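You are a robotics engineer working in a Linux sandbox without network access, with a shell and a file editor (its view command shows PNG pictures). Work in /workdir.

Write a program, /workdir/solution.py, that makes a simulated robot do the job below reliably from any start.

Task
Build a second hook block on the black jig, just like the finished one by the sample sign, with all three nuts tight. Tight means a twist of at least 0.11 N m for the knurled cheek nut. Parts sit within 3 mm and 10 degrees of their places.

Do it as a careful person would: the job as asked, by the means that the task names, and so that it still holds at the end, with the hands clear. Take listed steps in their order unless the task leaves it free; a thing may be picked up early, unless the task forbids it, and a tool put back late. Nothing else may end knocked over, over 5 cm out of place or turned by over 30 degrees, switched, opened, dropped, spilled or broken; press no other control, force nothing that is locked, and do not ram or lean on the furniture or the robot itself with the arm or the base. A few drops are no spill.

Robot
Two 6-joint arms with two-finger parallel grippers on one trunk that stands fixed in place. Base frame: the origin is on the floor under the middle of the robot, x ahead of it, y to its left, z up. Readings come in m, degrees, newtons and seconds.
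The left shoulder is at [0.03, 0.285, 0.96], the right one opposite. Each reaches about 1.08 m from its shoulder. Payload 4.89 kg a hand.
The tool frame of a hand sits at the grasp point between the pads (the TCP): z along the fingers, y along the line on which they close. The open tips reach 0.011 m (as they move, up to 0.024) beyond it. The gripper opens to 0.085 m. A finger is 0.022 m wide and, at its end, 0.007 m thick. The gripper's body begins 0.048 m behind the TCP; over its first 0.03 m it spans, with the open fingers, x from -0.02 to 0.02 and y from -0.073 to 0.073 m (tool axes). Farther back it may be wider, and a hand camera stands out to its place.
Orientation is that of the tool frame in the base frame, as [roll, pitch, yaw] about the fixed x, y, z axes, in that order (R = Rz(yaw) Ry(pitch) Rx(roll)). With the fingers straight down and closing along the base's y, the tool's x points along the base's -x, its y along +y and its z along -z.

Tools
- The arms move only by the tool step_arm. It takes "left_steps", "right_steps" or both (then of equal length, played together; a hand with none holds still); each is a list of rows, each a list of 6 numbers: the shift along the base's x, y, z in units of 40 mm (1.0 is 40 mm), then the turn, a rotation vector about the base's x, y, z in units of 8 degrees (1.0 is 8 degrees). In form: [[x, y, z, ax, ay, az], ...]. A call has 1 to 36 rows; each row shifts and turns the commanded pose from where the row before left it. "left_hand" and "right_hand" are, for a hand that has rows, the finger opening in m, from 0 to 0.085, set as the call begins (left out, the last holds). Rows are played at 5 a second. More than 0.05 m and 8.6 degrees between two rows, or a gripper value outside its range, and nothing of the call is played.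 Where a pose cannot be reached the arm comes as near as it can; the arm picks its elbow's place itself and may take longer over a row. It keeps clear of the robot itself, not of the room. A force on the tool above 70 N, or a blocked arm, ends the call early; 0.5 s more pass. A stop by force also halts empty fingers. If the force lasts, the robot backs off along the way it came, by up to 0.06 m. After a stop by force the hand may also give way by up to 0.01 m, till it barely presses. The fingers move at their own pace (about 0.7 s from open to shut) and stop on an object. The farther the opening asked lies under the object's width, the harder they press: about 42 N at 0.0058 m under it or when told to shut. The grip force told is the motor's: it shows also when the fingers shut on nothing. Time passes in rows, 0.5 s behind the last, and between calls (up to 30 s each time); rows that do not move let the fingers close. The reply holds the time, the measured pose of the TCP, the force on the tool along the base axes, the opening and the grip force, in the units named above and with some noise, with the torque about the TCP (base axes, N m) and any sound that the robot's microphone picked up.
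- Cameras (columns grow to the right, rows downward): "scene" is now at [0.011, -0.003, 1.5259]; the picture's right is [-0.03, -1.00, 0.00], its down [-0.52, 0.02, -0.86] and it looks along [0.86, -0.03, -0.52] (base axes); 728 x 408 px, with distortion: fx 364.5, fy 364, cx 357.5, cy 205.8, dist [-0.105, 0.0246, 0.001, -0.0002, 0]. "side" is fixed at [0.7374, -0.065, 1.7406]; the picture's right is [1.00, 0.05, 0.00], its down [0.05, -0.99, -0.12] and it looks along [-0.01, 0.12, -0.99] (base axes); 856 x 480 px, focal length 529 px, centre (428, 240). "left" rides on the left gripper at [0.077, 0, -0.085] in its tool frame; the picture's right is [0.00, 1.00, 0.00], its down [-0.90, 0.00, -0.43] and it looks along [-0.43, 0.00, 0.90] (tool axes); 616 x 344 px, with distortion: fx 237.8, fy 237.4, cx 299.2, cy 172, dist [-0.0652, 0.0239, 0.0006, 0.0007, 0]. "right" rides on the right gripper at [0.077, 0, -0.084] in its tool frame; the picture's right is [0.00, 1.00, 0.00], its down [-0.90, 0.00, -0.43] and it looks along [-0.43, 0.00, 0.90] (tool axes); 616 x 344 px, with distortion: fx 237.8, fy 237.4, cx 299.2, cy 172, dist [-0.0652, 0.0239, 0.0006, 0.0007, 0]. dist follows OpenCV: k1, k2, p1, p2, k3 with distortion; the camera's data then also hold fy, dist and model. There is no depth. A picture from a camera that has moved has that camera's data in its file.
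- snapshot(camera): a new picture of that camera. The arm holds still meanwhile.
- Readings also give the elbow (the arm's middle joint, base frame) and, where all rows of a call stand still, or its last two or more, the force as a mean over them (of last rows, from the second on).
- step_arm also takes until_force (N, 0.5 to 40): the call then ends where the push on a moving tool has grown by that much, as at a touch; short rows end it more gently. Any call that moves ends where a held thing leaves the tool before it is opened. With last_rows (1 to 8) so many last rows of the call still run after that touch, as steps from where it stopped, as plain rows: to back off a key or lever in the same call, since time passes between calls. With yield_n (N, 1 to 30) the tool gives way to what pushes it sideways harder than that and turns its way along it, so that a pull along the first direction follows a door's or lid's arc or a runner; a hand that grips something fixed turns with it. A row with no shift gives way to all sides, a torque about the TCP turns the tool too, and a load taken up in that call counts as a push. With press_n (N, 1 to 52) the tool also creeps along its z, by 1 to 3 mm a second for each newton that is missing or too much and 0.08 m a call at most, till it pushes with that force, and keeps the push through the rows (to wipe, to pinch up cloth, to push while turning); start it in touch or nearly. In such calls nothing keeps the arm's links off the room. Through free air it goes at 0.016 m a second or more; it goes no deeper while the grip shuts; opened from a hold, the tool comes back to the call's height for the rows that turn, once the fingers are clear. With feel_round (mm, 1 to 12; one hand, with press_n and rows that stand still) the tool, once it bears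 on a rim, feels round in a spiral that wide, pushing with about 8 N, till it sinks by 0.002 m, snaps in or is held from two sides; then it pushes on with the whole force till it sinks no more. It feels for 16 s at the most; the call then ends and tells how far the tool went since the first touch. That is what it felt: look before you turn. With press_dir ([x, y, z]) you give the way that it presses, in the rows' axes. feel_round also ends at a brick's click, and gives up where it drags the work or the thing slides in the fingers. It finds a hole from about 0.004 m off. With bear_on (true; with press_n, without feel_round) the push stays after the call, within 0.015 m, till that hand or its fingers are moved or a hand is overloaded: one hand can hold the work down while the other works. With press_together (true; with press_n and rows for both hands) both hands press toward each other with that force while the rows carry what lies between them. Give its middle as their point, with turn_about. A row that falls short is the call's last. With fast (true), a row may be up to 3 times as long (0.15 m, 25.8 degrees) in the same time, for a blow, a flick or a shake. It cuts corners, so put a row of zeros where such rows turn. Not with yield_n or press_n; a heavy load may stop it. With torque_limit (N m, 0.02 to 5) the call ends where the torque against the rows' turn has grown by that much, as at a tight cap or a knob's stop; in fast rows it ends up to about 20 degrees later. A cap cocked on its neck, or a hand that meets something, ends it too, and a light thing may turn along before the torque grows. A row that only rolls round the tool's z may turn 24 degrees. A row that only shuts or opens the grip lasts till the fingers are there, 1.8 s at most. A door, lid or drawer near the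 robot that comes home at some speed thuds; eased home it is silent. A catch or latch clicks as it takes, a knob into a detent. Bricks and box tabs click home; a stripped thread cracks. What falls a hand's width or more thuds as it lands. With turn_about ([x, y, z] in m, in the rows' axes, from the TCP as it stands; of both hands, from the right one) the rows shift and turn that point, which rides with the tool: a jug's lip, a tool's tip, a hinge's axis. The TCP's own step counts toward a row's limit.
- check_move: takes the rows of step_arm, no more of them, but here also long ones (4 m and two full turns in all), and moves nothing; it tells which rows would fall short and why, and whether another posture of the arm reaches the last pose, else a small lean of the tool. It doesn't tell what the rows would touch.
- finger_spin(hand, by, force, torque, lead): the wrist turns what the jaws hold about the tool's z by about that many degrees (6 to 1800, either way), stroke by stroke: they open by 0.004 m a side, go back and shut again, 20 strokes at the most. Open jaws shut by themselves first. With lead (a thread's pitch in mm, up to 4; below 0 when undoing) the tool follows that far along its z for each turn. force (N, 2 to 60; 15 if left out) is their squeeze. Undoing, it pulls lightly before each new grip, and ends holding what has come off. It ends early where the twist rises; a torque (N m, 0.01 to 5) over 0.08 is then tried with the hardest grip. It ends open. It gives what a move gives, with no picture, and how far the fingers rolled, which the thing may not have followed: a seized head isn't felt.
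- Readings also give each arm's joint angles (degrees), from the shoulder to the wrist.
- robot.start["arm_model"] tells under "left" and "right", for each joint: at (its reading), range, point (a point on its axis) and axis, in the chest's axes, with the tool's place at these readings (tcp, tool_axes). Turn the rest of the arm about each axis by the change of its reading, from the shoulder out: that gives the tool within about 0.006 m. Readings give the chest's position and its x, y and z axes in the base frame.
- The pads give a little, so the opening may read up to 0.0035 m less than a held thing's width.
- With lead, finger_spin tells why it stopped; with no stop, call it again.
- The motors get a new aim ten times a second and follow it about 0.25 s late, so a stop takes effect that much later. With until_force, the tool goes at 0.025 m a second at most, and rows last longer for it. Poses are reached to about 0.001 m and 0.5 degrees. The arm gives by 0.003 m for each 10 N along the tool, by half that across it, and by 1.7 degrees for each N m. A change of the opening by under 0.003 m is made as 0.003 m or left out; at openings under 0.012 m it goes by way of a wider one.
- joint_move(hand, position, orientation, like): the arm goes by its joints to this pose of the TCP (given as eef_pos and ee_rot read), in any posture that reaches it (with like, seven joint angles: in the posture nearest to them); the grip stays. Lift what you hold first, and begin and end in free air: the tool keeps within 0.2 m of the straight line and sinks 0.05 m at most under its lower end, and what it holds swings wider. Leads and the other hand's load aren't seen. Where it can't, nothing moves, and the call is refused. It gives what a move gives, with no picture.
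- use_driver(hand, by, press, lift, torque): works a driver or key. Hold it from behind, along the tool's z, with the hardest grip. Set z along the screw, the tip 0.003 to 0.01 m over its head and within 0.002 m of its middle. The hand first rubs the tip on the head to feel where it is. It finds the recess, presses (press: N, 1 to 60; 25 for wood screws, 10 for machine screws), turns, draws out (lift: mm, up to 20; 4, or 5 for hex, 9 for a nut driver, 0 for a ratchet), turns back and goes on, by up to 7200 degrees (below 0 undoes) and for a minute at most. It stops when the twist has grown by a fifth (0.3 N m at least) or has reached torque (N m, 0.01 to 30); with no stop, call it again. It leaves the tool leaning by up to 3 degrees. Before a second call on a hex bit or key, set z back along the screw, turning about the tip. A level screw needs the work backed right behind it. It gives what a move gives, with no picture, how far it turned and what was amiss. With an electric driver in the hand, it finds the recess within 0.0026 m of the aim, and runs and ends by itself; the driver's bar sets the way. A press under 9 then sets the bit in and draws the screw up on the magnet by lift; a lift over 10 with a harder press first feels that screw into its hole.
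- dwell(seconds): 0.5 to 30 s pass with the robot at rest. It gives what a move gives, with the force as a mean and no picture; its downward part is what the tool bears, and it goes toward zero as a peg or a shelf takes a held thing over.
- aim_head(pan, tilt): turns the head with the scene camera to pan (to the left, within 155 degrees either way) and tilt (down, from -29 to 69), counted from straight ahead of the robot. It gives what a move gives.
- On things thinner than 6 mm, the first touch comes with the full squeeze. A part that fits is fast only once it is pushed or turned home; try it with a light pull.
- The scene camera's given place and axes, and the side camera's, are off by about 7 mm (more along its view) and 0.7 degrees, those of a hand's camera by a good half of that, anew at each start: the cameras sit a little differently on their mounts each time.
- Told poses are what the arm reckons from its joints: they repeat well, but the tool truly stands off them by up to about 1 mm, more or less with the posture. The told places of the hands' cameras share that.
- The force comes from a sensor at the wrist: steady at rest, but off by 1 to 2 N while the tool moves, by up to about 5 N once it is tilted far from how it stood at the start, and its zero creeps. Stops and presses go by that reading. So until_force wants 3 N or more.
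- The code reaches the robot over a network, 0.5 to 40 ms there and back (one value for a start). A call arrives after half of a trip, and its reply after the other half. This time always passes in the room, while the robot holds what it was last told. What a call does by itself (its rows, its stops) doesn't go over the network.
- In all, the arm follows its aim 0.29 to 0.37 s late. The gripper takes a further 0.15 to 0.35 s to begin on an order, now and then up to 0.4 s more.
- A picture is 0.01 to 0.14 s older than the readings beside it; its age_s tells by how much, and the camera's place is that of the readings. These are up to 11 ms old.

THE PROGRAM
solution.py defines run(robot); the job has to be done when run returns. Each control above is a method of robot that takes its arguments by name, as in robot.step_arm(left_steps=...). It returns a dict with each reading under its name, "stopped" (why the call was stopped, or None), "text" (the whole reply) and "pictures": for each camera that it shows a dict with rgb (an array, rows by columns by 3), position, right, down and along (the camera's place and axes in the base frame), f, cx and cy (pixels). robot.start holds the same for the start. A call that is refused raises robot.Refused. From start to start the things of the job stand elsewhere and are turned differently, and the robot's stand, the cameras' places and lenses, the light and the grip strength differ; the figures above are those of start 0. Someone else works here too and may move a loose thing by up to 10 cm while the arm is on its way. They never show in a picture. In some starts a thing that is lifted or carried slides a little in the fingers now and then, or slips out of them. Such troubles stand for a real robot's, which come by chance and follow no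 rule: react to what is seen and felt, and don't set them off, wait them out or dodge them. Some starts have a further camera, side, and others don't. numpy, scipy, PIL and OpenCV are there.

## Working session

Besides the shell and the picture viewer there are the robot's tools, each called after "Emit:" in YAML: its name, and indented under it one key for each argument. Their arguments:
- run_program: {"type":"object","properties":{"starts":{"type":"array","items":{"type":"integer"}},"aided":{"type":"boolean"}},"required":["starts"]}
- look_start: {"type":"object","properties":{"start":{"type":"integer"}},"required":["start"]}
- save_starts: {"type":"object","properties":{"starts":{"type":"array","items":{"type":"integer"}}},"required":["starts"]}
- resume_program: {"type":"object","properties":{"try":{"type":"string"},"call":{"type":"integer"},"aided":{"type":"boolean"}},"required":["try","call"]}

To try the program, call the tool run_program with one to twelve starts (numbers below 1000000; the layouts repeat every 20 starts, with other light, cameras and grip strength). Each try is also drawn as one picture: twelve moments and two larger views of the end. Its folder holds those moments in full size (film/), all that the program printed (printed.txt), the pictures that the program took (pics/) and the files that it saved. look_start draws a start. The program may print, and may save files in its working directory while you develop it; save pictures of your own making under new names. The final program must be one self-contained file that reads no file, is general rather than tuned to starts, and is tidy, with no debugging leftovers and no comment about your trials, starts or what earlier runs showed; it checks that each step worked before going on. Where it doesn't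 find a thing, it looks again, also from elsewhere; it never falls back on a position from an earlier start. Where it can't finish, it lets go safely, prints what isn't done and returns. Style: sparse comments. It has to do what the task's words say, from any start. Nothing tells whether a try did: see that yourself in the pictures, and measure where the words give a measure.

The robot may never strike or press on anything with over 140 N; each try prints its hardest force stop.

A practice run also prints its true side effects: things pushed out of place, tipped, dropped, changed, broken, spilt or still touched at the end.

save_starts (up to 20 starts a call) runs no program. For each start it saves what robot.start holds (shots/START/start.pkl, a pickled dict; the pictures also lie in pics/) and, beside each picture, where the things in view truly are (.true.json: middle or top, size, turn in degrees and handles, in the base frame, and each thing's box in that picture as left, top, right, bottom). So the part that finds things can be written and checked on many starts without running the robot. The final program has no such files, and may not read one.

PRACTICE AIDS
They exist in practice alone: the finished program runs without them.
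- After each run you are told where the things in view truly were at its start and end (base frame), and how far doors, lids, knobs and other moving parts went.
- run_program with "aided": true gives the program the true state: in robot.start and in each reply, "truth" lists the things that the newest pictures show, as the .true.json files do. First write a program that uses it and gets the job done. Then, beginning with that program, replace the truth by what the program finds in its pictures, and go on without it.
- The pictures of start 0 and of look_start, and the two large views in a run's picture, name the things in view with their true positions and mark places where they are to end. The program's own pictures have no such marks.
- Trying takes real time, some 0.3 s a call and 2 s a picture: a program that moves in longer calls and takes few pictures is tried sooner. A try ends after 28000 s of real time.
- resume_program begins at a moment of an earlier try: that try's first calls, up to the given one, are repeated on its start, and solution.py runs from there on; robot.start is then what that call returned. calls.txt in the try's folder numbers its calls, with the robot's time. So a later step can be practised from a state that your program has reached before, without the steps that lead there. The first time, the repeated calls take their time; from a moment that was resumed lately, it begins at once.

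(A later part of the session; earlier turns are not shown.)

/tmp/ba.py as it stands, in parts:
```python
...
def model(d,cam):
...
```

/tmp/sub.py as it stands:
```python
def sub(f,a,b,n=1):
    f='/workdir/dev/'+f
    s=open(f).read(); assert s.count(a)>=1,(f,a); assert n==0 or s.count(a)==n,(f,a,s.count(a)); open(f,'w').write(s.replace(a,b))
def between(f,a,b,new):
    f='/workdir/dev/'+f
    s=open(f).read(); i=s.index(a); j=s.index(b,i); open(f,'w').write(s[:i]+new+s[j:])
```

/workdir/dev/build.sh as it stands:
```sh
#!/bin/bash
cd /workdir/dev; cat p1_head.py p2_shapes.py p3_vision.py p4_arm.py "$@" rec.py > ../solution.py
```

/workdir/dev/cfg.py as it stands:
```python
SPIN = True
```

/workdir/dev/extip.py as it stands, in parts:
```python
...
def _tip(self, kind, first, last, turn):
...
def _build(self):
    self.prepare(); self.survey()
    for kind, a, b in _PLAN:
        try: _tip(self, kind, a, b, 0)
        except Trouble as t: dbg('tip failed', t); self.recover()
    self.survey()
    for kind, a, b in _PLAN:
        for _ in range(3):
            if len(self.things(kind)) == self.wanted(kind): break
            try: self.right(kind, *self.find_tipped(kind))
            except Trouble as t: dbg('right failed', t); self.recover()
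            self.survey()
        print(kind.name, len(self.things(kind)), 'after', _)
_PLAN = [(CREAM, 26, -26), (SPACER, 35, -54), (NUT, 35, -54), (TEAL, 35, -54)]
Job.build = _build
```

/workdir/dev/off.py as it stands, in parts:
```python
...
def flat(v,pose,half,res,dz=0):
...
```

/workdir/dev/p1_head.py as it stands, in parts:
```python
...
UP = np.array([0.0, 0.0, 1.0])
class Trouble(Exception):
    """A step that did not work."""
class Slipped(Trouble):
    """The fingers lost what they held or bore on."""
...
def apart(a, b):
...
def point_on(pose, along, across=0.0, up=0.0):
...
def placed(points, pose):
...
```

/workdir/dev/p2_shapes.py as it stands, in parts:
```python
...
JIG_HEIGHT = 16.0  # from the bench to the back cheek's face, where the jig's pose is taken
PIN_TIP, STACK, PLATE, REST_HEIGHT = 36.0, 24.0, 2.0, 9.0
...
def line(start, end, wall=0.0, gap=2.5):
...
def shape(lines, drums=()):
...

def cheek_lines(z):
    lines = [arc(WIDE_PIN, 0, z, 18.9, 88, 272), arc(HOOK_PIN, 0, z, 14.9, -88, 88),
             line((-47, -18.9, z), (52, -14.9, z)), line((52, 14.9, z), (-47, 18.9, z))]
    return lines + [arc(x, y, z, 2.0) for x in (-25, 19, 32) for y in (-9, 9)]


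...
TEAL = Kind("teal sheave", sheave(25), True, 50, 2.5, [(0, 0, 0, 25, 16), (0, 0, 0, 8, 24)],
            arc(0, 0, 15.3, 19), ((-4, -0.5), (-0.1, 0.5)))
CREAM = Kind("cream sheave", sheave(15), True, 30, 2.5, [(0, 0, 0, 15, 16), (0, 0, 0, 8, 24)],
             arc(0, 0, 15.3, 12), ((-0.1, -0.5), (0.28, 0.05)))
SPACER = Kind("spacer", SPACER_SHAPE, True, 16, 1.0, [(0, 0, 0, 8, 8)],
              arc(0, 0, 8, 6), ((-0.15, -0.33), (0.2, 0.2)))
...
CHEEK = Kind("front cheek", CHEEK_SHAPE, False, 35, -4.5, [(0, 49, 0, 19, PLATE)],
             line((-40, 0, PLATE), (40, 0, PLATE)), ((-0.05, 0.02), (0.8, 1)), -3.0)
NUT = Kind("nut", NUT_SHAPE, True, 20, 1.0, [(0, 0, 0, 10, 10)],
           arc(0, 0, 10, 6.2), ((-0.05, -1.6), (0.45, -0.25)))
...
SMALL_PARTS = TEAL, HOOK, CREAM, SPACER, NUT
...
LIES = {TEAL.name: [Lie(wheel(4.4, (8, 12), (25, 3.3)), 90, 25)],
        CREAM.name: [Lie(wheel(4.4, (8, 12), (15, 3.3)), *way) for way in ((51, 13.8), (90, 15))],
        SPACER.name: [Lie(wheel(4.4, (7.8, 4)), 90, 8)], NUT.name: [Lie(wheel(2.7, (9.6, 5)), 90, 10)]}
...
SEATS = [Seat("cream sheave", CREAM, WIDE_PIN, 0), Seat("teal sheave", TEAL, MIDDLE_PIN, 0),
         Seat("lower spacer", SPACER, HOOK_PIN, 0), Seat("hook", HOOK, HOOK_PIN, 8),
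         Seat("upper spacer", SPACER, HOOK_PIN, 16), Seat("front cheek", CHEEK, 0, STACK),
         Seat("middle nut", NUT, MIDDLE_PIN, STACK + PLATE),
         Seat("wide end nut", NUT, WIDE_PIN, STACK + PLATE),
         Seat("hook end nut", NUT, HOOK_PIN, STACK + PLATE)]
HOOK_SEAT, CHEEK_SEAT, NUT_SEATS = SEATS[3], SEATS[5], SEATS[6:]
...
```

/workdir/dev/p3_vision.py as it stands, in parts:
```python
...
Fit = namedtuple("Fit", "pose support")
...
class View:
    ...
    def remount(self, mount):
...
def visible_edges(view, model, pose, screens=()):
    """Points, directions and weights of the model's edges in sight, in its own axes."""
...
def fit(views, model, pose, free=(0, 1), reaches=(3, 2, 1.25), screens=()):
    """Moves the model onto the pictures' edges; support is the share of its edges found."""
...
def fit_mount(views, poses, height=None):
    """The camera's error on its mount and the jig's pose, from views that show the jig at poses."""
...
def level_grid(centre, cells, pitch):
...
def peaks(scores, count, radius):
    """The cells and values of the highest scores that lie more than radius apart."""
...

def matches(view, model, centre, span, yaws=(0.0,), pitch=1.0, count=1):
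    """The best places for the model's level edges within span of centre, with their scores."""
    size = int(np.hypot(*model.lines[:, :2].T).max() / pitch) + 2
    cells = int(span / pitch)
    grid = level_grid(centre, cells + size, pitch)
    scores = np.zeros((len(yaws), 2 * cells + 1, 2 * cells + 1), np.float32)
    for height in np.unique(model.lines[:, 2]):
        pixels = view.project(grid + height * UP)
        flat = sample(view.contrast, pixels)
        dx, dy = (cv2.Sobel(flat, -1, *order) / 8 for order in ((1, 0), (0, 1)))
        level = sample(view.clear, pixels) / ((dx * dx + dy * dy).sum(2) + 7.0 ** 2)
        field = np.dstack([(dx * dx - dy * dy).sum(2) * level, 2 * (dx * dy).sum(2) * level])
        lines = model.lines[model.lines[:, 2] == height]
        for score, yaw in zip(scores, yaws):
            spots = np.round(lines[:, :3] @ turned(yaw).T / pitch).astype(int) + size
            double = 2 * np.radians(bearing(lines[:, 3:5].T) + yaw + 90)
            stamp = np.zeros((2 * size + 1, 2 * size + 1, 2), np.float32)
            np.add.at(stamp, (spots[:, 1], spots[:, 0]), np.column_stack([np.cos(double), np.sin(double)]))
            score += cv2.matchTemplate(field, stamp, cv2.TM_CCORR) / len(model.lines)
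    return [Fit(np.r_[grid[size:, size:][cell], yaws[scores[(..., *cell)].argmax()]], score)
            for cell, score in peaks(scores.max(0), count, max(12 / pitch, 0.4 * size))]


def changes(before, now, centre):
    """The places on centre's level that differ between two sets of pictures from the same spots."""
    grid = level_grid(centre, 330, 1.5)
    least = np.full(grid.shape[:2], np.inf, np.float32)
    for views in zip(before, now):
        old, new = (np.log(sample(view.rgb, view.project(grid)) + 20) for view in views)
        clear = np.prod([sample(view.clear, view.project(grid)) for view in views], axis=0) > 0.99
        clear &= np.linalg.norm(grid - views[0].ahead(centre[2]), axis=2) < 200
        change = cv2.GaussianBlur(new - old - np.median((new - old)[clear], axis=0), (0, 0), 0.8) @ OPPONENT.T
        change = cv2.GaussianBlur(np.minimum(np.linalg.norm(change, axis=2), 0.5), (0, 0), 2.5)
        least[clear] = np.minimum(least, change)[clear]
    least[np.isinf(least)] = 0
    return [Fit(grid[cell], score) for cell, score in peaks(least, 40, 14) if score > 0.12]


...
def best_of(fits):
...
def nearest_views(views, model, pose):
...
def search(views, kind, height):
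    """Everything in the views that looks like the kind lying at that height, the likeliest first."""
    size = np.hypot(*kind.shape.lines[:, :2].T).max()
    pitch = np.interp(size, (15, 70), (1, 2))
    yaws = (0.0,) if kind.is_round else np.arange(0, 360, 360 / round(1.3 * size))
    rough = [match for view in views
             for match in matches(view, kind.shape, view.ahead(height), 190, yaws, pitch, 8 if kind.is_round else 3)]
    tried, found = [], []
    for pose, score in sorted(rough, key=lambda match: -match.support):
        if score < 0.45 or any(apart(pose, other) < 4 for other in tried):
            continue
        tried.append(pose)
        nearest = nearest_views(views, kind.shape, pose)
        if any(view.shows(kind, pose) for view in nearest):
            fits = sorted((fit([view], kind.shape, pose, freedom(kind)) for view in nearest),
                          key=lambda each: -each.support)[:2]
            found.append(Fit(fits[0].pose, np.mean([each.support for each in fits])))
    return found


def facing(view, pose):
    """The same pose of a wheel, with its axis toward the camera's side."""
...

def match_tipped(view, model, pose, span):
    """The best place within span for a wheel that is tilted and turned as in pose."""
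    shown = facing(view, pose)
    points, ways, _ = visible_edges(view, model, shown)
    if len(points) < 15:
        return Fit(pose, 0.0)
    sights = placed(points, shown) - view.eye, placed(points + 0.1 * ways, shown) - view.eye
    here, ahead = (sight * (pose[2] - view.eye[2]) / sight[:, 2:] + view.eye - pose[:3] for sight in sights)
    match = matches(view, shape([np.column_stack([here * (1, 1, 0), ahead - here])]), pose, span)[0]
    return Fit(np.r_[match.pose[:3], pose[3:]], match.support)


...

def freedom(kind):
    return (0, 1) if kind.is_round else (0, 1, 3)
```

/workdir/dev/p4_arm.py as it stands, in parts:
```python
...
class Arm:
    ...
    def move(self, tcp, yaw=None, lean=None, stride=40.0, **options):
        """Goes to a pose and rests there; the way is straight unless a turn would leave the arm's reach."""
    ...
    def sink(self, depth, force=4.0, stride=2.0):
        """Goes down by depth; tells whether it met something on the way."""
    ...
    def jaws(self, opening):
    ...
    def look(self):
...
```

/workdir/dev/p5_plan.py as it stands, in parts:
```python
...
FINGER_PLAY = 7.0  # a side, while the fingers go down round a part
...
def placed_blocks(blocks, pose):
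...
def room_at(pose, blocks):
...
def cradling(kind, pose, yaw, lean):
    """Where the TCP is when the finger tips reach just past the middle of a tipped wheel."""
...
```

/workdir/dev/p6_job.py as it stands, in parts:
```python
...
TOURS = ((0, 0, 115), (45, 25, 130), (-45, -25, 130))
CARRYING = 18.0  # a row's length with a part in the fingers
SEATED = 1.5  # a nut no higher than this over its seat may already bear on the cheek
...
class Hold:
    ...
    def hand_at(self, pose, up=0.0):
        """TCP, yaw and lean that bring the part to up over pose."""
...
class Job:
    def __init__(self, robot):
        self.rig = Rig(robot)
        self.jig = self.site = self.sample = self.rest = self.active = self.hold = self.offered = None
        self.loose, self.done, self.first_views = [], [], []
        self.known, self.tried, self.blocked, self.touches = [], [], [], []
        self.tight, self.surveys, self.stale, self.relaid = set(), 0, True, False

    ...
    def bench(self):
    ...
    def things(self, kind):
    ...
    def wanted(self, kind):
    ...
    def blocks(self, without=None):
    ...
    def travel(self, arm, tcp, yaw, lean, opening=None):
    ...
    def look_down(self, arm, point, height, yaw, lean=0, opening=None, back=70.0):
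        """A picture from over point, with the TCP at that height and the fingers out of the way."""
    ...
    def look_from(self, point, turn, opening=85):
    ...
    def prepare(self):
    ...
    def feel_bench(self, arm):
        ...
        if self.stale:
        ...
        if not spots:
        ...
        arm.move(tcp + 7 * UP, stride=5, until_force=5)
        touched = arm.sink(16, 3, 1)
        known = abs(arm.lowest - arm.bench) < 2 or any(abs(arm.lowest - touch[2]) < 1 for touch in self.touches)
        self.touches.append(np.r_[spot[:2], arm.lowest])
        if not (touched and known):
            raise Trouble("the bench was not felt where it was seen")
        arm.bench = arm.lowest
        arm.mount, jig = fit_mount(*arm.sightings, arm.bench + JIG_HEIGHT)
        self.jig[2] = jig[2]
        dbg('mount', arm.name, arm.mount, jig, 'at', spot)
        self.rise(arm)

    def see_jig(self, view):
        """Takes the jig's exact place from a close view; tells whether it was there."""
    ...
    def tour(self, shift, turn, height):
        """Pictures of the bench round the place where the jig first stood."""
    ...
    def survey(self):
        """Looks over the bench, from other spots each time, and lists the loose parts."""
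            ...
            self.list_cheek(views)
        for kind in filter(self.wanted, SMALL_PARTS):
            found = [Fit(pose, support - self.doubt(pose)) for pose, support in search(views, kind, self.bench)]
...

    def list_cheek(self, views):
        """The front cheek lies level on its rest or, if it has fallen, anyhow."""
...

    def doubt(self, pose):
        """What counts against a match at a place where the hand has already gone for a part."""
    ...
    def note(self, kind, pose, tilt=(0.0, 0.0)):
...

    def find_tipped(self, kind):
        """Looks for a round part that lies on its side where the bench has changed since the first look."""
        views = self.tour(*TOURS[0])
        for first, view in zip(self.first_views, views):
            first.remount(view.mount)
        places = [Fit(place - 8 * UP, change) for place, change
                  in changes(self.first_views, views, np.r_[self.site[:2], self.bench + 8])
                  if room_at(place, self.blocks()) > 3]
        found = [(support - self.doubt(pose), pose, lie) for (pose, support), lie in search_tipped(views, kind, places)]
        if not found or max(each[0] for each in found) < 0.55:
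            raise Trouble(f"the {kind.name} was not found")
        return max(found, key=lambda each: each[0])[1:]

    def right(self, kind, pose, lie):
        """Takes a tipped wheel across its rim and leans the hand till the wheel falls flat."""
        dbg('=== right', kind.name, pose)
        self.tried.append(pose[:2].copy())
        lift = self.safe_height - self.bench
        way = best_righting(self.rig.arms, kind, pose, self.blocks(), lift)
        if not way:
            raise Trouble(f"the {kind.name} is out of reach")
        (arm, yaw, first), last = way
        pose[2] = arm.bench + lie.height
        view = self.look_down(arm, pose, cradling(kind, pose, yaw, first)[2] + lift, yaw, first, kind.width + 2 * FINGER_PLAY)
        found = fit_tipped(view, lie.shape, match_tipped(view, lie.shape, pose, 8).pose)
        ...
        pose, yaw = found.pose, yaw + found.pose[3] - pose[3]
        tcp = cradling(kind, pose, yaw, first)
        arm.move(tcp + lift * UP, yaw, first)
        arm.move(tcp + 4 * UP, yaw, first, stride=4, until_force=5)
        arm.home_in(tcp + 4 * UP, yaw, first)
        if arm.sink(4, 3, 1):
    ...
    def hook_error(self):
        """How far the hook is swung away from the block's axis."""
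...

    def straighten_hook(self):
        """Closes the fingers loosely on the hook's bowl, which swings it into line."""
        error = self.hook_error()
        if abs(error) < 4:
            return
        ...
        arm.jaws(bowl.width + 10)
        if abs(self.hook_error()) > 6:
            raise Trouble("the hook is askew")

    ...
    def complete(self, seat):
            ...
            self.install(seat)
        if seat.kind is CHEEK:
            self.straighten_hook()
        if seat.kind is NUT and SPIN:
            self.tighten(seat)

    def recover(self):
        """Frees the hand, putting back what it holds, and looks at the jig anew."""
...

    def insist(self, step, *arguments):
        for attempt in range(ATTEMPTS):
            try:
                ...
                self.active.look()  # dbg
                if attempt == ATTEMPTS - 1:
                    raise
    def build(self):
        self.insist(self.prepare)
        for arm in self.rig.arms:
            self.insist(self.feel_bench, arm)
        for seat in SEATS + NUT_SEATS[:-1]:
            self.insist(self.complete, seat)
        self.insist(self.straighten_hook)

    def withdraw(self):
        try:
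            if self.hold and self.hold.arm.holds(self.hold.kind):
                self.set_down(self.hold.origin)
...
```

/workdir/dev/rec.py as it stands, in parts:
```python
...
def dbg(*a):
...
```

View /workdir/view/m.png

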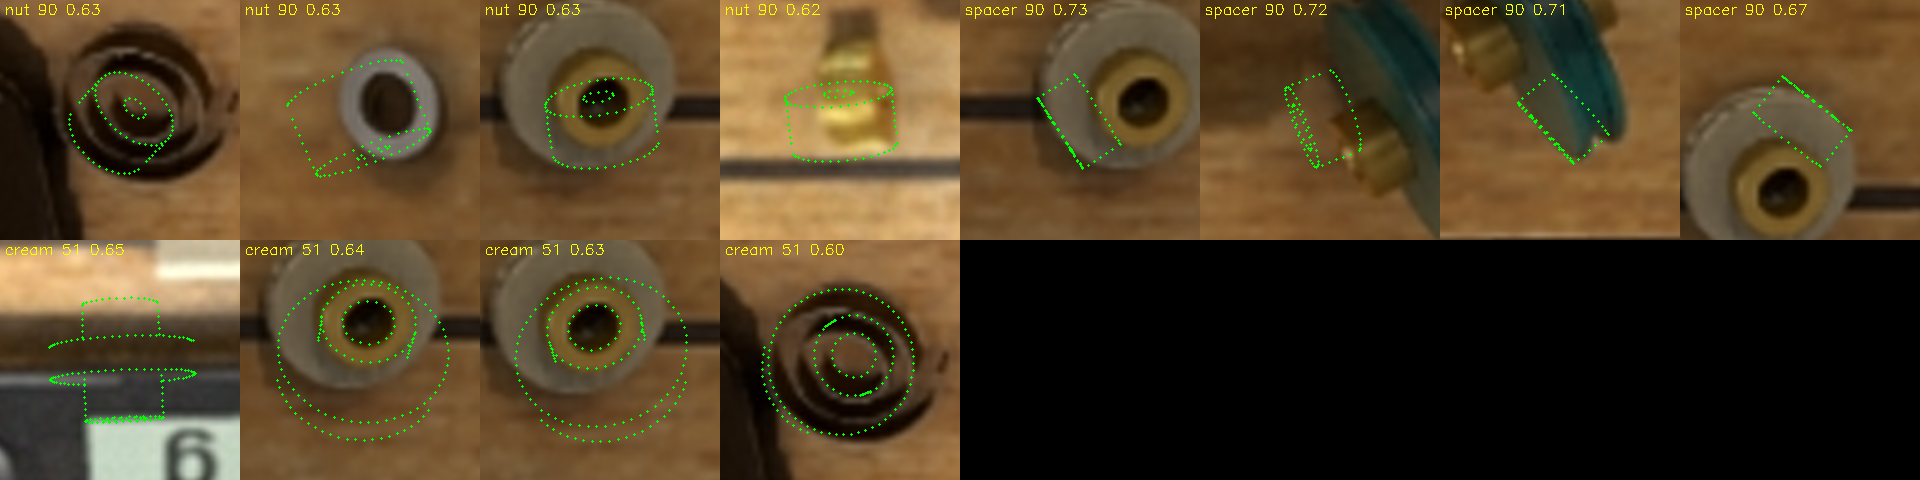

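```bash
cd /workdir; cat > /tmp/e4.py <<'E'
exec(open('/tmp/sub.py').read())
between('p3_vision.py','def matches(','    size = int(','''def match_scores(view, model, centre, span, yaws, pitch):
    """How well the model's level edges match at each yaw and each place within span of centre."""
''')
between('p3_vision.py','    return [Fit(np.r_[grid[size:, size:][cell]','def changes(','''    return scores


def matches(view, model, centre, span, yaws=(0.0,), pitch=1.0, count=1):
    """The best poses within span of centre, with their scores."""
    scores, grid = match_scores(view, model, centre, span, yaws, pitch), level_grid(centre, int(span / pitch), pitch)
    return [Fit(np.r_[grid[cell], yaws[scores[(..., *cell)].argmax()]], score)
            for cell, score in peaks(scores.max(0), count, max(12, 0.4 * extent(model)) / pitch)]


''')
sub('p3_vision.py','size = int(np.hypot(*model.lines[:, :2].T).max() / pitch) + 2','size = int(extent(model) / pitch) + 2')
sub('p3_vision.py','size = np.hypot(*kind.shape.lines[:, :2].T).max()','size = extent(kind.shape)')
sub('p6_job.py','np.hypot(*kind.shape.lines[:, :2].T).max()','extent(kind.shape)')
sub('p2_shapes.py','''def cheek_lines(''','''def extent(model):
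    return np.hypot(*model.lines[:, :2].T).max()


def cheek_lines(''')
between('p3_vision.py','def match_tipped(','def freedom(','''def tipped_scores(view, model, pose, span):
    """How well a wheel that is tilted and turned as in pose matches at each place within span."""
    pose = facing(view, pose)
    points, ways, _ = visible_edges(view, model, pose)
    if len(points) < 15:
        return np.zeros((2 * span + 1,) * 2)
    sights = placed(points, pose) - view.eye, placed(points + 0.1 * ways, pose) - view.eye
    here, ahead = (sight * (pose[2] - view.eye[2]) / sight[:, 2:] + view.eye - pose[:3] for sight in sights)
    return match_scores(view, shape([np.column_stack([here * (1, 1, 0), ahead - here])]), pose, span, [0], 1)[0]


def fit_tipped(views, lie, place, span=16):
    """The likeliest pose of a wheel that lies that way near a place on the bench."""
    middle, rough, fits = place + lie.height * UP, [], []
    for yaw in range(0, 180 if lie.tilt == 90 else 360, 10):
        scores = np.mean([tipped_scores(view, lie.shape, np.r_[middle, yaw, lie.tilt, 0], span) for view in views], 0)
        (cell, score), = peaks(scores, 1, 0)
        rough.append(Fit(np.r_[level_grid(middle, span, 1)[cell], yaw, lie.tilt, 0], score))
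    pose, score = best_of(rough)
    for view in views:
        found = fit([view], lie.shape, facing(view, pose), (0, 1, 3), (2, 1.25))
        fits.append(Fit(pose + found.pose - facing(view, pose), found.support))
    poses, supports = zip(*fits)
    dbg('tipped?', pose, score, np.array(supports), np.ptp(poses, axis=0)[[0, 1, 3]])
    return Fit(np.median(poses, axis=0), (score + np.mean(supports)) / 2)


''')
between('p6_job.py','    def find_tipped(','    def right(','''    def find_tipped(self, kind):
        """Looks for a round part on its side where the bench has changed since the first look."""
        views, lies, places = self.tour(*TOURS[0]), LIES[kind.name], []
        for first, view in zip(self.first_views, views):
            first.remount(view.mount)
        for place, change in changes(self.first_views, views, np.r_[self.site[:2], self.bench + 8]):
            nearest = nearest_views(views, kind.shape, np.r_[place, 0])
            if nearest and room_at(place, self.blocks()) > 3:
                pose, support = best_of(fit_tipped(nearest, lie, place - 8 * UP) for lie in lies)
                places.append(Fit(np.r_[pose[:2], self.bench], support + change - self.doubt(pose)))
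        found, seen = [], []
        for place, _ in sorted(places, key=lambda each: -each.support):
            if len(seen) < 3 and all(apart(place, other) > 12 for other in seen):
                dbg('candidate', place, _)
                seen.append(place)
                close = [self.look_from(place, turn) for turn in (-70, 70, 0)]
                found += [(fit_tipped(close, lie, np.r_[place[:2], self.bench]), lie) for lie in lies]
        found = [(support - self.doubt(pose), pose, lie) for (pose, support), lie in found if support > 0.42]
        if not found:
            raise Trouble(f"the {kind.name} was not found")
        return max(found, key=lambda each: each[0])[1:]

''')
between('p6_job.py','''        view = self.look_down(arm, pose, cradling(''','''        arm.move(tcp + 4 * UP, yaw, first, stride=4''','''        tcp = cradling(kind, pose, yaw, first)
        dbg('tipped', arm.name, yaw, first, last)
        self.travel(arm, tcp + lift * UP, yaw, first, kind.width + 2 * FINGER_PLAY)
''')
sub('p3_vision.py','peaks(least, 40, 14) if score > 0.12','peaks(least, 40, 14) if score > 0.2')
sub('extip.py','_PLAN = [(CREAM, 26, -26), (SPACER, 35, -54), (NUT, 35, -54), (TEAL, 35, -54)]','_PLAN = [(CREAM, 26, -26), (SPACER, 20, -68), (NUT, 20, -68)]')
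sub('extip.py','''    self.prepare(); self.survey()
    for kind, a, b in _PLAN:
        try: _tip(self, kind, a, b, 0)
        except Trouble as t: dbg('tip failed', t); self.recover()
    self.survey()
    for kind, a, b in _PLAN:
''','''    self.insist(self.prepare)
    for arm in self.rig.arms: self.insist(self.feel_bench, arm)
    for kind, a, b in _PLAN:
        for _ in range(2):
            try: _tip(self, kind, a, b, 0); break
            except Trouble as t: dbg('tip failed', t); self.recover(); self.survey()
            if len(self.things(kind)) < self.wanted(kind): break
        self.survey()
''')
E
python3 /tmp/e4.py;  dev/build.sh p5_plan.py p6_job.py cfg.py; python3 dev/replay.py runs/025_start103 200; dev/build.sh p5_plan.py p6_job.py cfg.py extip.py; python3 -c "import solution"
```

```text
reached 200
```

Emit:
run_program:
  starts: [2,3,13,9]
  aided: true

```text
start 2: the program ran to its end; ended at 627 s after 309 calls; force stops 0; side effects: none; picture: runs/027_start2/film.png
truly, at the start (base frame, m): small cream sheave middle [0.864, 0.046, 0.772], turned -130.0 degrees; large teal sheave middle [0.93, 0.079, 0.772], turned -91.0 degrees; hook spacer middle [0.95, 0.184, 0.764], turned 36.0 degrees; red hook middle [0.873, 0.143, 0.764], turned -19.0 degrees; hook spacer middle [0.94, 0.24, 0.764], turned -100.0 degrees; front cheek middle [0.743, 0.078, 0.77], turned -114.0 degrees; knurled cheek nut middle [0.646, -0.015, 0.765], turned 73.0 degrees; knurled cheek nut middle [0.676, -0.151, 0.765], turned -152.0 degrees; knurled cheek nut middle [0.55, -0.063, 0.765], turned -163.0 degrees; finished hook block middle [0.563, -0.222, 0.779], turned -135.0 degrees; cheek rest middle [0.741, 0.075, 0.764], turned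 -114.0 degrees; sample sign middle [0.615, -0.269, 0.773], turned -135.0 degrees; kitchen scale tare button middle [0.597, -0.371, 0.779], slid to -0.0 (shut 0.0, open 0.002); broken mainspring middle [0.709, -0.254, 0.764], turned -135.0 degrees; pinned back cheek middle [0.752, -0.068, 0.793], turned -135.0 degrees; iron assembly jig middle [0.752, -0.068, 0.769], turned -135.0 degrees
truly, at the end (base frame, m): small cream sheave middle [0.863, 0.046, 0.772], turned -132.0 degrees; large teal sheave middle [0.93, 0.079, 0.772], turned -91.0 degrees; hook spacer middle [0.95, 0.184, 0.764], turned 36.0 degrees; red hook middle [0.873, 0.143, 0.764], turned -19.0 degrees; hook spacer middle [0.94, 0.24, 0.764], turned -100.0 degrees; front cheek middle [0.743, 0.078, 0.77], turned -114.0 degrees; knurled cheek nut middle [0.663, 0.072, 0.765], turned 76.0 degrees; knurled cheek nut middle [0.676, -0.151, 0.765], turned -152.0 degrees; knurled cheek nut middle [0.542, -0.062, 0.765], turned -128.0 degrees; kitchen scale tare button middle [0.597, -0.371, 0.779], slid to -0.0 (shut 0.0, open 0.002); finished hook block middle [0.563, -0.222, 0.779], turned -135.0 degrees; sample sign middle [0.615, -0.269, 0.773], turned -135.0 degrees; kitchen scale middle [0.697, -0.392, 0.769], turned -135.0 degrees; broken mainspring middle [0.709, -0.254, 0.764], turned -135.0 degrees
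truly, parts that move: kitchen scale tare button slides from 0 (shut) to 2 (open) mm: -0 at the start, -0 to -0 on the way, -0 at the end; zero button slides from 0 (shut) to 3 (open) mm: -0 at the start, -0 to -0 on the way, -0 at the end; tachometer spindle turns from 0 (shut) to 360 (open) degrees: -0 at the start, -0 to -0 on the way, -0 at the end; tachometer pointer turns from 0 (shut) to 270 (open) degrees: 0 at the start, 0 to 0 on the way, 0 at the end
cream sheave 1 after 1
spacer 2 after 0
nut 3 after 1
The hook block is built and its three nuts are tight.
cpu 138.4

start 3: the program ran to its end; ended at 493 s after 234 calls; force stops 0; side effects: none; picture: runs/027_start3/film.png
truly, at the start (base frame, m): small cream sheave middle [0.872, -0.021, 0.772], turned -159.0 degrees; large teal sheave middle [0.944, 0.036, 0.772], turned -136.0 degrees; hook spacer middle [0.849, 0.1, 0.764], turned 176.0 degrees; red hook middle [0.752, 0.084, 0.764], turned 22.0 degrees; hook spacer middle [0.862, 0.044, 0.764], turned -72.0 degrees; front cheek middle [0.755, -0.008, 0.77], turned -130.0 degrees; knurled cheek nut middle [0.532, -0.144, 0.765], turned 141.0 degrees; knurled cheek nut middle [0.569, -0.199, 0.765], turned 138.0 degrees; knurled cheek nut middle [0.447, -0.258, 0.765], turned 124.0 degrees; sample sign middle [0.615, -0.339, 0.773], turned -135.0 degrees; broken mainspring middle [0.709, -0.325, 0.764], turned -135.0 degrees; finished hook block middle [0.563, -0.293, 0.779], turned -135.0 degrees; kitchen scale tare button middle [0.597, -0.441, 0.779], slid to -0.0 (shut 0.0, open 0.002); kitchen scale middle [0.697, -0.463, 0.769], turned -135.0 degrees; zero button middle [0.817, -0.315, 0.783], slid to -0.0 (shut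 0.0, open 0.003); hand tachometer middle [0.834, -0.304, 0.772], turned 33.0 degrees
truly, at the end (base frame, m): small cream sheave middle [0.872, -0.021, 0.772], turned -159.0 degrees; large teal sheave middle [0.944, 0.036, 0.772], turned -136.0 degrees; hook spacer middle [0.85, 0.101, 0.764], turned 157.0 degrees; red hook middle [0.752, 0.084, 0.764], turned 22.0 degrees; hook spacer middle [0.862, 0.044, 0.764], turned -72.0 degrees; front cheek middle [0.755, -0.008, 0.77], turned -130.0 degrees; knurled cheek nut middle [0.532, -0.143, 0.765], turned 142.0 degrees; knurled cheek nut middle [0.569, -0.199, 0.765], turned 138.0 degrees; knurled cheek nut middle [0.457, -0.248, 0.765], turned 145.0 degrees; kitchen scale tare button middle [0.597, -0.441, 0.779], slid to -0.0 (shut 0.0, open 0.002); finished hook block middle [0.563, -0.293, 0.779], turned -135.0 degrees; sample sign middle [0.615, -0.339, 0.773], turned -135.0 degrees; kitchen scale middle [0.697, -0.463, 0.769], turned -135.0 degrees; broken mainspring middle [0.709, -0.325, 0.764], turned -135.0 degrees
truly, parts that move: kitchen scale tare button slides from 0 (shut) to 2 (open) mm: -0 at the start, -0 to -0 on the way, -0 at the end; zero button slides from 0 (shut) to 3 (open) mm: -0 at the start, -0 to -0 on the way, -0 at the end; tachometer spindle turns from 0 (shut) to 360 (open) degrees: -0 at the start, -0 to -0 on the way, -0 at the end; tachometer pointer turns from 0 (shut) to 270 (open) degrees: 0 at the start, 0 to 0 on the way, 0 at the end
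cream sheave 1 after 0
spacer 2 after 1
nut 3 after 0
The hook block is built and its three nuts are tight.
cpu 120.6

start 13: the program ran to its end; ended at 463 s after 221 calls; force stops 0; side effects: none; picture: runs/027_start13/film.png
truly, at the start (base frame, m): small cream sheave middle [0.853, 0.217, 0.772], turned -10.0 degrees; large teal sheave middle [0.807, 0.295, 0.772], turned -26.0 degrees; hook spacer middle [0.715, 0.191, 0.764], turned -117.0 degrees; red hook middle [0.67, 0.4, 0.764], turned -44.0 degrees; hook spacer middle [0.755, 0.159, 0.764], turned 13.0 degrees; front cheek middle [0.743, 0.048, 0.77], turned -93.0 degrees; knurled cheek nut middle [0.684, 0.118, 0.765], turned -36.0 degrees; knurled cheek nut middle [0.751, -0.05, 0.765], turned 12.0 degrees; knurled cheek nut middle [0.689, -0.175, 0.765], turned 96.0 degrees; finished hook block middle [0.805, -0.159, 0.779], turned -90.0 degrees; pinned back cheek middle [0.83, 0.084, 0.793], turned -90.0 degrees; iron assembly jig middle [0.83, 0.084, 0.769], turned -90.0 degrees; cheek rest middle [0.743, 0.044, 0.764], turned -93.0 degrees
truly, at the end (base frame, m): small cream sheave middle [0.852, 0.218, 0.772], turned -8.0 degrees; large teal sheave middle [0.807, 0.295, 0.772], turned -26.0 degrees; hook spacer middle [0.718, 0.204, 0.764], turned 77.0 degrees; red hook middle [0.67, 0.4, 0.764], turned -44.0 degrees; hook spacer middle [0.755, 0.159, 0.764], turned 13.0 degrees; front cheek middle [0.743, 0.048, 0.77], turned -93.0 degrees; knurled cheek nut middle [0.684, 0.118, 0.765], turned -36.0 degrees; knurled cheek nut middle [0.751, -0.05, 0.765], turned 12.0 degrees; knurled cheek nut middle [0.692, -0.155, 0.765], turned -87.0 degrees
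truly, parts that move: zero button slides from 0 (shut) to 3 (open) mm: -0 at the start, -0 to -0 on the way, -0 at the end; tachometer spindle turns from 0 (shut) to 360 (open) degrees: -0 at the start, -0 to -0 on the way, -0 at the end; tachometer pointer turns from 0 (shut) to 270 (open) degrees: 0 at the start, 0 to 0 on the way, 0 at the end; kitchen scale tare button slides from 0 (shut) to 2 (open) mm: -0 at the start, -0 to -0 on the way, -0 at the end; smooth black clockwork motor winding square turns from 0 (shut) to -360 (open) degrees: 0 at the start, 0 to 0 on the way, 0 at the end; electric motor reversing lever turns from 0 (shut) to 28 (open) degrees: 0 at the start, 0 to 0 on the way, 0 at the end; smooth black clockwork motor drive shaft turns from 0 (shut) to 360 (open) degrees: 0 at the start, 0 to 0 on the way, 0 at the end
cream sheave 1 after 1
spacer 2 after 0
nut 3 after 0
The hook block is built and its three nuts are tight.
cpu 93.9

start 9: the program ran to its end; ended at 625 s after 319 calls; force stops 0; side effects: none; picture: runs/027_start9/film.png
truly, at the start (base frame, m): small cream sheave middle [0.481, 0.115, 0.772], turned -92.0 degrees; large teal sheave middle [0.725, 0.175, 0.772], turned 72.0 degrees; hook spacer middle [0.867, 0.314, 0.764], turned -134.0 degrees; red hook middle [0.705, 0.258, 0.764], turned 64.0 degrees; hook spacer middle [0.587, 0.191, 0.764], turned -25.0 degrees; front cheek middle [0.587, 0.108, 0.77], turned -144.0 degrees; knurled cheek nut middle [0.463, -0.012, 0.765], turned 66.0 degrees; knurled cheek nut middle [0.424, 0.05, 0.765], turned 87.0 degrees; knurled cheek nut middle [0.327, -0.06, 0.765], turned 125.0 degrees; sample sign middle [0.509, -0.163, 0.773], turned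 -135.0 degrees; broken mainspring middle [0.603, -0.148, 0.764], turned -135.0 degrees; kitchen scale tare button middle [0.491, -0.264, 0.779], slid to -0.0 (shut 0.0, open 0.002); kitchen scale middle [0.59, -0.286, 0.769], turned -135.0 degrees; zero button middle [0.711, -0.138, 0.783], slid to -0.0 (shut 0.0, open 0.003); finished hook block middle [0.457, -0.116, 0.779], turned -135.0 degrees; hand tachometer middle [0.728, -0.127, 0.772], turned 33.0 degrees
truly, at the end (base frame, m): small cream sheave middle [0.483, 0.117, 0.772], turned -95.0 degrees; large teal sheave middle [0.725, 0.175, 0.772], turned 72.0 degrees; hook spacer middle [0.867, 0.314, 0.764], turned -134.0 degrees; red hook middle [0.705, 0.258, 0.764], turned 64.0 degrees; hook spacer middle [0.587, 0.184, 0.764], turned -15.0 degrees; front cheek middle [0.587, 0.108, 0.77], turned -144.0 degrees; knurled cheek nut middle [0.463, -0.012, 0.765], turned 66.0 degrees; knurled cheek nut middle [0.424, 0.05, 0.765], turned 87.0 degrees; knurled cheek nut middle [0.323, -0.055, 0.77], turned 126.0 degrees; kitchen scale tare button middle [0.491, -0.264, 0.779], slid to -0.0 (shut 0.0, open 0.002); kitchen scale middle [0.59, -0.286, 0.769], turned -135.0 degrees; sample sign middle [0.509, -0.163, 0.773], turned -135.0 degrees; finished hook block middle [0.457, -0.116, 0.779], turned -135.0 degrees; broken mainspring middle [0.603, -0.148, 0.764], turned -135.0 degrees; cheek rest middle [0.584, 0.105, 0.764], turned -144.0 degrees; zero button middle [0.711, -0.138, 0.783], slid to -0.0 (shut 0.0, open 0.003)
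truly, parts that move: kitchen scale tare button slides from 0 (shut) to 2 (open) mm: -0 at the start, -0 to -0 on the way, -0 at the end; zero button slides from 0 (shut) to 3 (open) mm: -0 at the start, -0 to -0 on the way, -0 at the end; tachometer spindle turns from 0 (shut) to 360 (open) degrees: -0 at the start, -0 to -0 on the way, -0 at the end; tachometer pointer turns from 0 (shut) to 270 (open) degrees: 0 at the start, 0 to 0 on the way, 0 at the end; smooth black clockwork motor winding square turns from 0 (shut) to -360 (open) degrees: 0 at the start, 0 to 0 on the way, 0 at the end
cream sheave 1 after 1
spacer 2 after 1
nut 3 after 1
The hook block is built and its three nuts are tight.
cpu 125.6
```

```bash
cd /workdir; for s in 2 3 13 9; do echo == $s; awk '/TIPPED|tip failed|right failed|=== right|candidate|cradled|leaned|TROUBLE/{print; c=($2=="candidate")} /tipped\?/{if(c)print} /seen (nut|cream|spacer)/{if($NF<0.7)print}' runs/027_start$s/dbg.txt | cut -c1-130; done
```

```text
== 2
[65] TIPPED cream sheave [863.52, 46.62, 774.02] 253.4
[103] candidate [862.18, 47.39, 760.23] 0.87
[109] tipped? [862.18, 47.39, 773.53, 80.0, 51.0, 0.0] 0.61 [0.58, 0.52, 0.56] [0.58, 0.85, 2.18]
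[109] tipped? [865.18, 48.39, 774.73, 90.0, 90.0, 0.0] 0.21 [0.28, 0.36, 0.22] [1.33, 0.48, 2.83]
[109] candidate [640.35, -13.24, 760.23] 0.69
[116] tipped? [645.35, -6.24, 774.03, 130.0, 51.0, 0.0] 0.16 [0.24, 0.17, 0.29] [0.94, 0.67, 5.68]
[116] tipped? [652.35, -21.24, 775.23, 140.0, 90.0, 0.0] 0.3 [0.29, 0.21, 0.26] [0.35, 0.44, 4.55]
[116] === right cream sheave [862.31, 47.02, 773.53, 77.02, 51.0, 0.0]
[122] cradled 29.6 1.99 [-0.3, 0.34, -0.58]
[126] leaned 29.6 1.94
[150] tip failed the arm fell short
[173] tip failed the arm fell short
[223] TIPPED nut [548.0, -59.63, 783.91] 173.81
[261] candidate [648.48, -30.88, 760.23] 0.75
[267] tipped? [659.48, -25.88, 770.23, 130.0, 90.0, 0.0] 0.4 [0.32, 0.2, 0.78] [0.56, 0.85, 0.39]
[267] candidate [546.91, -66.76, 760.23] 0.74
[273] tipped? [547.91, -65.76, 770.23, 0.0, 90.0, 0.0] 0.37 [0.41, 0.77, 0.5] [1.32, 0.61, 6.38]
[273] candidate [611.72, -357.49, 760.23] 0.64
[279] tipped? [620.72, -349.49, 770.23, 40.0, 90.0, 0.0] 0.39 [0.28, 0.36, 0.35] [1.04, 2.0, 2.46]
[279] === right nut [547.9, -65.74, 770.23, -3.89, 90.0, 0.0]
[284] cradled 19.6 1.19 [0.19, 0.02, -0.1]
[288] leaned 19.6 2.09
== 3
[53] tip failed the arm fell short
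[76] tip failed the arm fell short
[126] TIPPED spacer [850.25, 99.04, 778.28] 257.24
[164] candidate [857.02, 107.97, 760.09] 0.8
[170] tipped? [849.02, 98.97, 767.78, 80.0, 90.0, 0.0] 0.52 [0.52, 0.55, 0.74] [0.71, 0.25, 1.69]
[170] === right spacer [849.66, 99.31, 767.78, 79.78, 90.0, 0.0]
[174] cradled 15.6 0.97 [0.12, -0.0, 0.09]
[178] leaned 15.6 -0.42
[212] TIPPED nut [446.25, -257.56, 780.63] 224.17
== 13
[63] TIPPED cream sheave [851.81, 217.73, 774.67] 234.62
[101] candidate [852.98, 217.22, 760.1] 0.79
[107] tipped? [852.98, 217.22, 773.61, 50.0, 51.0, 0.0] 0.55 [0.62, 0.56, 0.56] [0.25, 0.59, 1.9]
[107] tipped? [853.98, 218.22, 774.81, 50.0, 90.0, 0.0] 0.26 [0.43, 0.47, 0.46] [0.98, 0.52, 0.89]
[107] candidate [910.39, -208.46, 760.1] 0.58
[114] tipped? [917.39, -210.46, 773.9, 20.0, 51.0, 0.0] 0.19 [0.25, 0.18, 0.23] [0.32, 0.8, 2.37]
[114] tipped? [894.39, -192.46, 775.1, 0.0, 90.0, 0.0] 0.36 [0.26, 0.17, 0.13] [0.49, 0.59, 3.0]
[114] candidate [914.66, -245.13, 760.1] 0.49
[120] tipped? [919.66, -254.13, 773.9, 10.0, 51.0, 0.0] 0.25 [0.18, 0.18, 0.27] [0.9, 0.86, 2.39]
[120] tipped? [905.66, -231.13, 775.1, 10.0, 90.0, 0.0] 0.29 [0.21, 0.22, 0.12] [0.77, 0.25, 3.56]
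[120] === right cream sheave [852.66, 217.42, 773.61, 50.18, 51.0, 0.0]
[126] cradled 29.5 3.43 [-0.44, -0.17, -0.58]
[130] leaned 29.5 -0.0
[164] TIPPED spacer [713.21, 190.33, 778.3] 252.12
[199] TIPPED nut [690.49, -176.33, 778.31] 260.26
[220] seen nut [692.54, -155.65, 760.1, 0.0] 0.62
== 9
[64] TIPPED cream sheave [480.91, 115.46, 774.92] 158.81
[102] candidate [481.01, 116.59, 760.1] 1.01
[108] tipped? [482.01, 116.59, 774.0, 340.0, 51.0, 0.0] 0.63 [0.55, 0.74, 0.62] [0.51, 0.47, 2.04]
[108] tipped? [465.01, 122.59, 775.2, 140.0, 90.0, 0.0] 0.33 [0.35, 0.36, 0.49] [0.98, 0.25, 1.53]
[108] === right cream sheave [481.89, 116.43, 774.0, 341.93, 51.0, 0.0]
[113] cradled 29.6 2.99 [-0.22, -0.21, -0.28]
[117] leaned 29.6 1.58
[152] TIPPED spacer [587.34, 188.98, 778.38] 229.84
[190] candidate [588.52, 187.87, 760.2] 0.95
[196] tipped? [588.52, 187.87, 768.2, 50.0, 90.0, 0.0] 0.46 [0.61, 0.68, 0.5] [0.32, 0.18, 0.33]
[196] === right spacer [588.94, 187.82, 768.2, 49.14, 90.0, 0.0]
[201] cradled 16.0 -0.5 [0.02, -0.07, -0.53]
[205] leaned 16.0 0.2
[239] TIPPED nut [324.4, -57.41, 778.91] 216.65
[277] candidate [321.87, -55.08, 760.2] 1.02
[283] tipped? [322.87, -55.08, 770.1, 40.0, 90.0, 0.0] 0.52 [0.64, 0.61, 0.49] [0.62, 0.51, 3.38]
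[283] candidate [507.97, -255.75, 760.2] 0.67
[289] tipped? [513.97, -243.75, 770.1, 40.0, 90.0, 0.0] 0.38 [0.71, 0.37, 0.26] [0.99, 1.77, 3.57]
[289] candidate [526.1, -236.7, 760.2] 0.64
[295] tipped? [522.1, -229.7, 770.1, 40.0, 90.0, 0.0] 0.58 [0.71, 0.4, 0.53] [1.09, 1.04, 5.27]
[295] === right nut [521.82, -229.38, 770.1, 39.11, 90.0, 0.0]
[297] right failed something is in the hand's way
[318] seen nut [848.07, 6.29, 760.2, 0.0] 0.61
```

```bash
cd /workdir; python3 /tmp/tip.py runs/027_start9 runs/027_start9 24 42 261 277 none 2>&1 | head -2 | cut -c1-600; cat > /tmp/e5.py <<'E'
exec(open('/tmp/sub.py').read())
between('p6_job.py','        for kind in filter(self.wanted, SMALL_PARTS):','    def list_cheek(','''        for level, kind in product(LEVELS, SMALL_PARTS):
            if len(self.things(kind)) < self.wanted(kind) and (not level or kind.name in self.counted):
                self.list_parts(views, kind, level)

    def list_parts(self, views, kind, level):
        """Lists the parts of a kind that lie upright at that level over the bench."""
        found = [Fit(pose, support - self.doubt(pose)) for pose, support in search(views, kind, self.bench + level)]
        for pose, support in sorted(found, key=lambda each: -each.support):
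            if support < (0.6 if kind.is_round else 0.55):
                return
            under = [block[-1] for block in self.blocks() if room_at(pose, [block]) < 3]
            if abs(max(under, default=self.bench) - pose[2]) < 3.8 and not self.is_lookalike(kind, pose, support):
                dbg('seen', kind.name, pose, support)
                self.note(kind, pose)
            if len(self.things(kind)) == self.wanted(kind):
                return self.counted.add(kind.name)

    def is_lookalike(self, kind, pose, support):
        """Whether a match was already there when all parts of its kind were seen elsewhere."""
        return (kind.name in self.counted and all(apart(pose, place) > 12 for place in self.known)
                and any(fit([view], kind.shape, pose, freedom(kind)).support > support - 0.17
                        for view in nearest_views(self.first_views, kind.shape, pose)))

''')
sub('p6_job.py','''CARRYING = ''','''LEVELS = (0, REST_HEIGHT + PLATE, JIG_HEIGHT, JIG_HEIGHT + STACK + PLATE)  # where a fallen part may lie
CARRYING = ''')
sub('p6_job.py','self.tight, self.surveys, self.stale, self.relaid = set(), 0, True, False','self.tight, self.counted, self.surveys, self.stale, self.relaid = set(), set(), 0, True, False')
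sub('p6_job.py','''        arm.bench = arm.lowest
        arm.mount, jig = fit_mount(*arm.sightings, arm.bench + JIG_HEIGHT)
        self.jig[2] = jig[2]
''','''        arm.bench = arm.lowest
        mount, jig = fit_mount(*arm.sightings, arm.bench + JIG_HEIGHT)
        for view in self.first_views:
            if view.mount is arm.mount:
                view.remount(mount)
        arm.mount, self.jig[2] = mount, jig[2]
''')
between('p6_job.py','    def find_tipped(','    def right(','''    def find_tipped(self, kind):
        """Looks for a round part on its side where the bench has changed since the first look."""
        views, lies, places = self.tour(*TOURS[0]), LIES[kind.name], []
        for place, change in changes(self.first_views, views, np.r_[self.site[:2], self.bench + 8]):
            nearest = nearest_views(views, kind.shape, np.r_[place, 0])
            if nearest and room_at(place, self.blocks()) > 3:
                pose, support = best_of(fit_tipped(nearest, lie, place - 8 * UP) for lie in lies)
                places.append(Fit(pose, support + change - self.doubt(pose)))
                dbg('candidate', pose, support, change)
        for place, _ in sorted(places, key=lambda each: -each.support)[:3]:
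            close = [self.look_from(place, turn) for turn in (-70, 70, 0)]
            dbg('close look', place)
            found, lie = max(((fit_tipped(close, lie, np.r_[place[:2], self.bench]), lie) for lie in lies),
                             key=lambda pair: pair[0].support)
            if found.support > 0.42:
                return found.pose, lie
        raise Trouble(f"the {kind.name} was not found")

''')
sub('p3_vision.py','peaks(least, 40, 14) if score > 0.2','peaks(least, 40, 14) if score > 0.28')
sub('p6_job.py','''        touched = arm.sink(16, 3, 1)
        felt = arm.lowest - arm.bench
        dbg('touch', arm.lowest, arm.bench)
        # A sheave's rim or a raised part can be taken with a finger standing on something flat.
        if not touched or not -3 < felt < (9 if kind in (TEAL, CREAM) else max(3, thing.raised + kind.grip + 1)):
            raise Trouble("the bench was not felt where it was seen")
''','''        high = thing.raised + kind.grip > 10
        touched = arm.sink(4 if high else 16, 3, 1)
        felt = arm.lowest - arm.bench
        dbg('touch', arm.lowest, arm.bench)
        # A sheave's rim or a raised part can be taken with a finger standing on something flat.
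        if not (high or touched and -3 < felt < (9 if kind in (TEAL, CREAM) else max(3, thing.raised + kind.grip + 1))):
            raise Trouble("the bench was not felt where it was seen")
''')
E
python3 /tmp/e5.py
```

```text
[np.float64(1.5), np.float64(1.8), np.float64(2.0), np.float64(0.7), np.float64(0.2), np.float64(1.0), np.float64(0.6), np.float64(1.3)]
1.0 [(587, 182, 0.44), (329, -65, 0.37), (481, 116, 0.35), (509, -223, 0.26), (292, -29, 0.24), (494, -238, 0.24), (476, -256, 0.24), (506, 197, 0.23), (244, -76, 0.22), (329, 22, 0.22), (302, -5, 0.21), (260, -59, 0.21), (316, -49, 0.2), (436, 128, 0.2)]
```

```bash
cd /workdir; cat > /tmp/e6.py <<'E'
exec(open('/tmp/sub.py').read())
sub('p6_job.py','''            under = [block[-1] for block in self.blocks() if room_at(pose, [block]) < 3]
            if abs(max(under, default=self.bench) - pose[2]) < 3.8 and not self.is_lookalike(kind, pose, support):
''','''            if self.has_room(pose) and not self.is_lookalike(kind, pose, support):
''')
sub('p6_job.py','''    def is_lookalike(''','''    def has_room(self, pose):
        """Whether a part could lie at pose: on what is there, and not in the place of another small part."""
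        under = [block[-1] for block in self.blocks() if room_at(pose, [block]) < 3]
        return abs(max(under, default=self.bench) - pose[2]) < 3.8 and all(
            room_at(pose, placed_blocks(thing.kind.blocks, thing.pose)) > 3
            for thing in self.loose if thing.kind is not CHEEK)

    def is_lookalike(''')
sub('p3_vision.py','peaks(least, 40, 14) if score > 0.28','peaks(least, 40, 14) if score > 0.23')
sub('p6_job.py','support + change - self.doubt(pose)','support + 1.5 * change - self.doubt(pose)')
between('p6_job.py','''        for seat in SEATS + NUT_SEATS[:-1]:''','    def withdraw','''        for seat in SEATS + NUT_SEATS[:-1]:
            if seat is NUT_SEATS[-1]:
                self.insist(self.straighten_hook, 3)
            self.insist(self.complete, seat)
        self.insist(self.straighten_hook, 7)

''')
sub('p6_job.py','''    def straighten_hook(self):
        """Closes the fingers loosely on the hook's bowl, which swings it into line."""
        error = self.hook_error()
        if abs(error) < 4:''','''    def straighten_hook(self, slack):
        """Closes the fingers loosely on the hook's bowl, which swings it into line until its nut is tight."""
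        error = self.hook_error()
        if abs(error) < slack:''')
sub('p6_job.py','''        if abs(self.hook_error()) > 6:''','''        if abs(self.hook_error()) > max(slack, 5):''')
sub('p6_job.py','''            self.straighten_hook()
        if seat.kind is NUT''','''            self.straighten_hook(4)
        if seat.kind is NUT''')
E
python3 /tmp/e6.py; cat > dev/exjig.py <<'E'
SPIN = False
_drops = {'cream sheave': ['cheek'], 'lower spacer': [(24, 3)], 'middle nut': [(25, 2)], 'wide end nut': [(-25, -2)], 'teal sheave': [(25, 0)], 'hook': [(25, -14)]}
_put = Job.put
def _drop(self, seat, yaw):
    if not _drops.get(seat.name):
        return _put(self, seat, yaw)
    d = _drops[seat.name].pop(0); hold = self.hold; arm = hold.arm
    goal = np.r_[(self.rest[:3] if d == 'cheek' else point_on(self.jig, *d)), yaw]
    goal[2] = self.safe_height
    arm.move(*hold.hand_at(goal), stride=CARRYING)
    if d == 'cheek': arm.move(arm.tcp - 35 * UP, stride=10)
    arm.jaws(arm.width + 9)
    dbg('DROPPED', seat.name, d, goal); arm.jaws(70); arm.look()
    raise Slipped('test drop')
del _drops['teal sheave'], _drops['hook']
Job.put = _drop
ATTEMPTS = 4
E
dev/build.sh p5_plan.py p6_job.py cfg.py; python3 dev/replay.py runs/025_start103 200; dev/build.sh p5_plan.py p6_job.py cfg.py exjig.py; python3 -c "import solution"
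```

```text
reached 200
```

```bash
cd /workdir; cat > /tmp/e7.py <<'E'
exec(open('/tmp/sub.py').read())
between('p6_job.py','''        for seat in SEATS + NUT_SEATS[:-1]:''','    def withdraw','''        for seat in SEATS + NUT_SEATS[:-1]:
            if seat in NUT_SEATS[::2] and seat not in self.done:
                with suppress(Trouble):  # the hook is judged at the end
                    self.insist(self.straighten_hook, 3.5, attempts=3)
            self.insist(self.complete, seat)
        self.insist(self.straighten_hook, 7)

''')
sub('p6_job.py','''        if seat.kind is CHEEK:
            self.straighten_hook(4)
''','')
sub('p6_job.py','''    def insist(self, step, *arguments):
        for attempt in range(ATTEMPTS):''','''    def insist(self, step, *arguments, attempts=ATTEMPTS):
        for attempt in range(attempts):''')
sub('p6_job.py','if attempt == ATTEMPTS - 1:','if attempt == attempts - 1:')
sub('exjig.py','ATTEMPTS = 4',"Job.insist.__kwdefaults__['attempts'] = 4")
E
python3 /tmp/e7.py; dev/build.sh p5_plan.py p6_job.py cfg.py; python3 dev/replay.py runs/025_start103 200; dev/build.sh p5_plan.py p6_job.py cfg.py exjig.py; python3 -c "import solution"
```

```text
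reached 200
```

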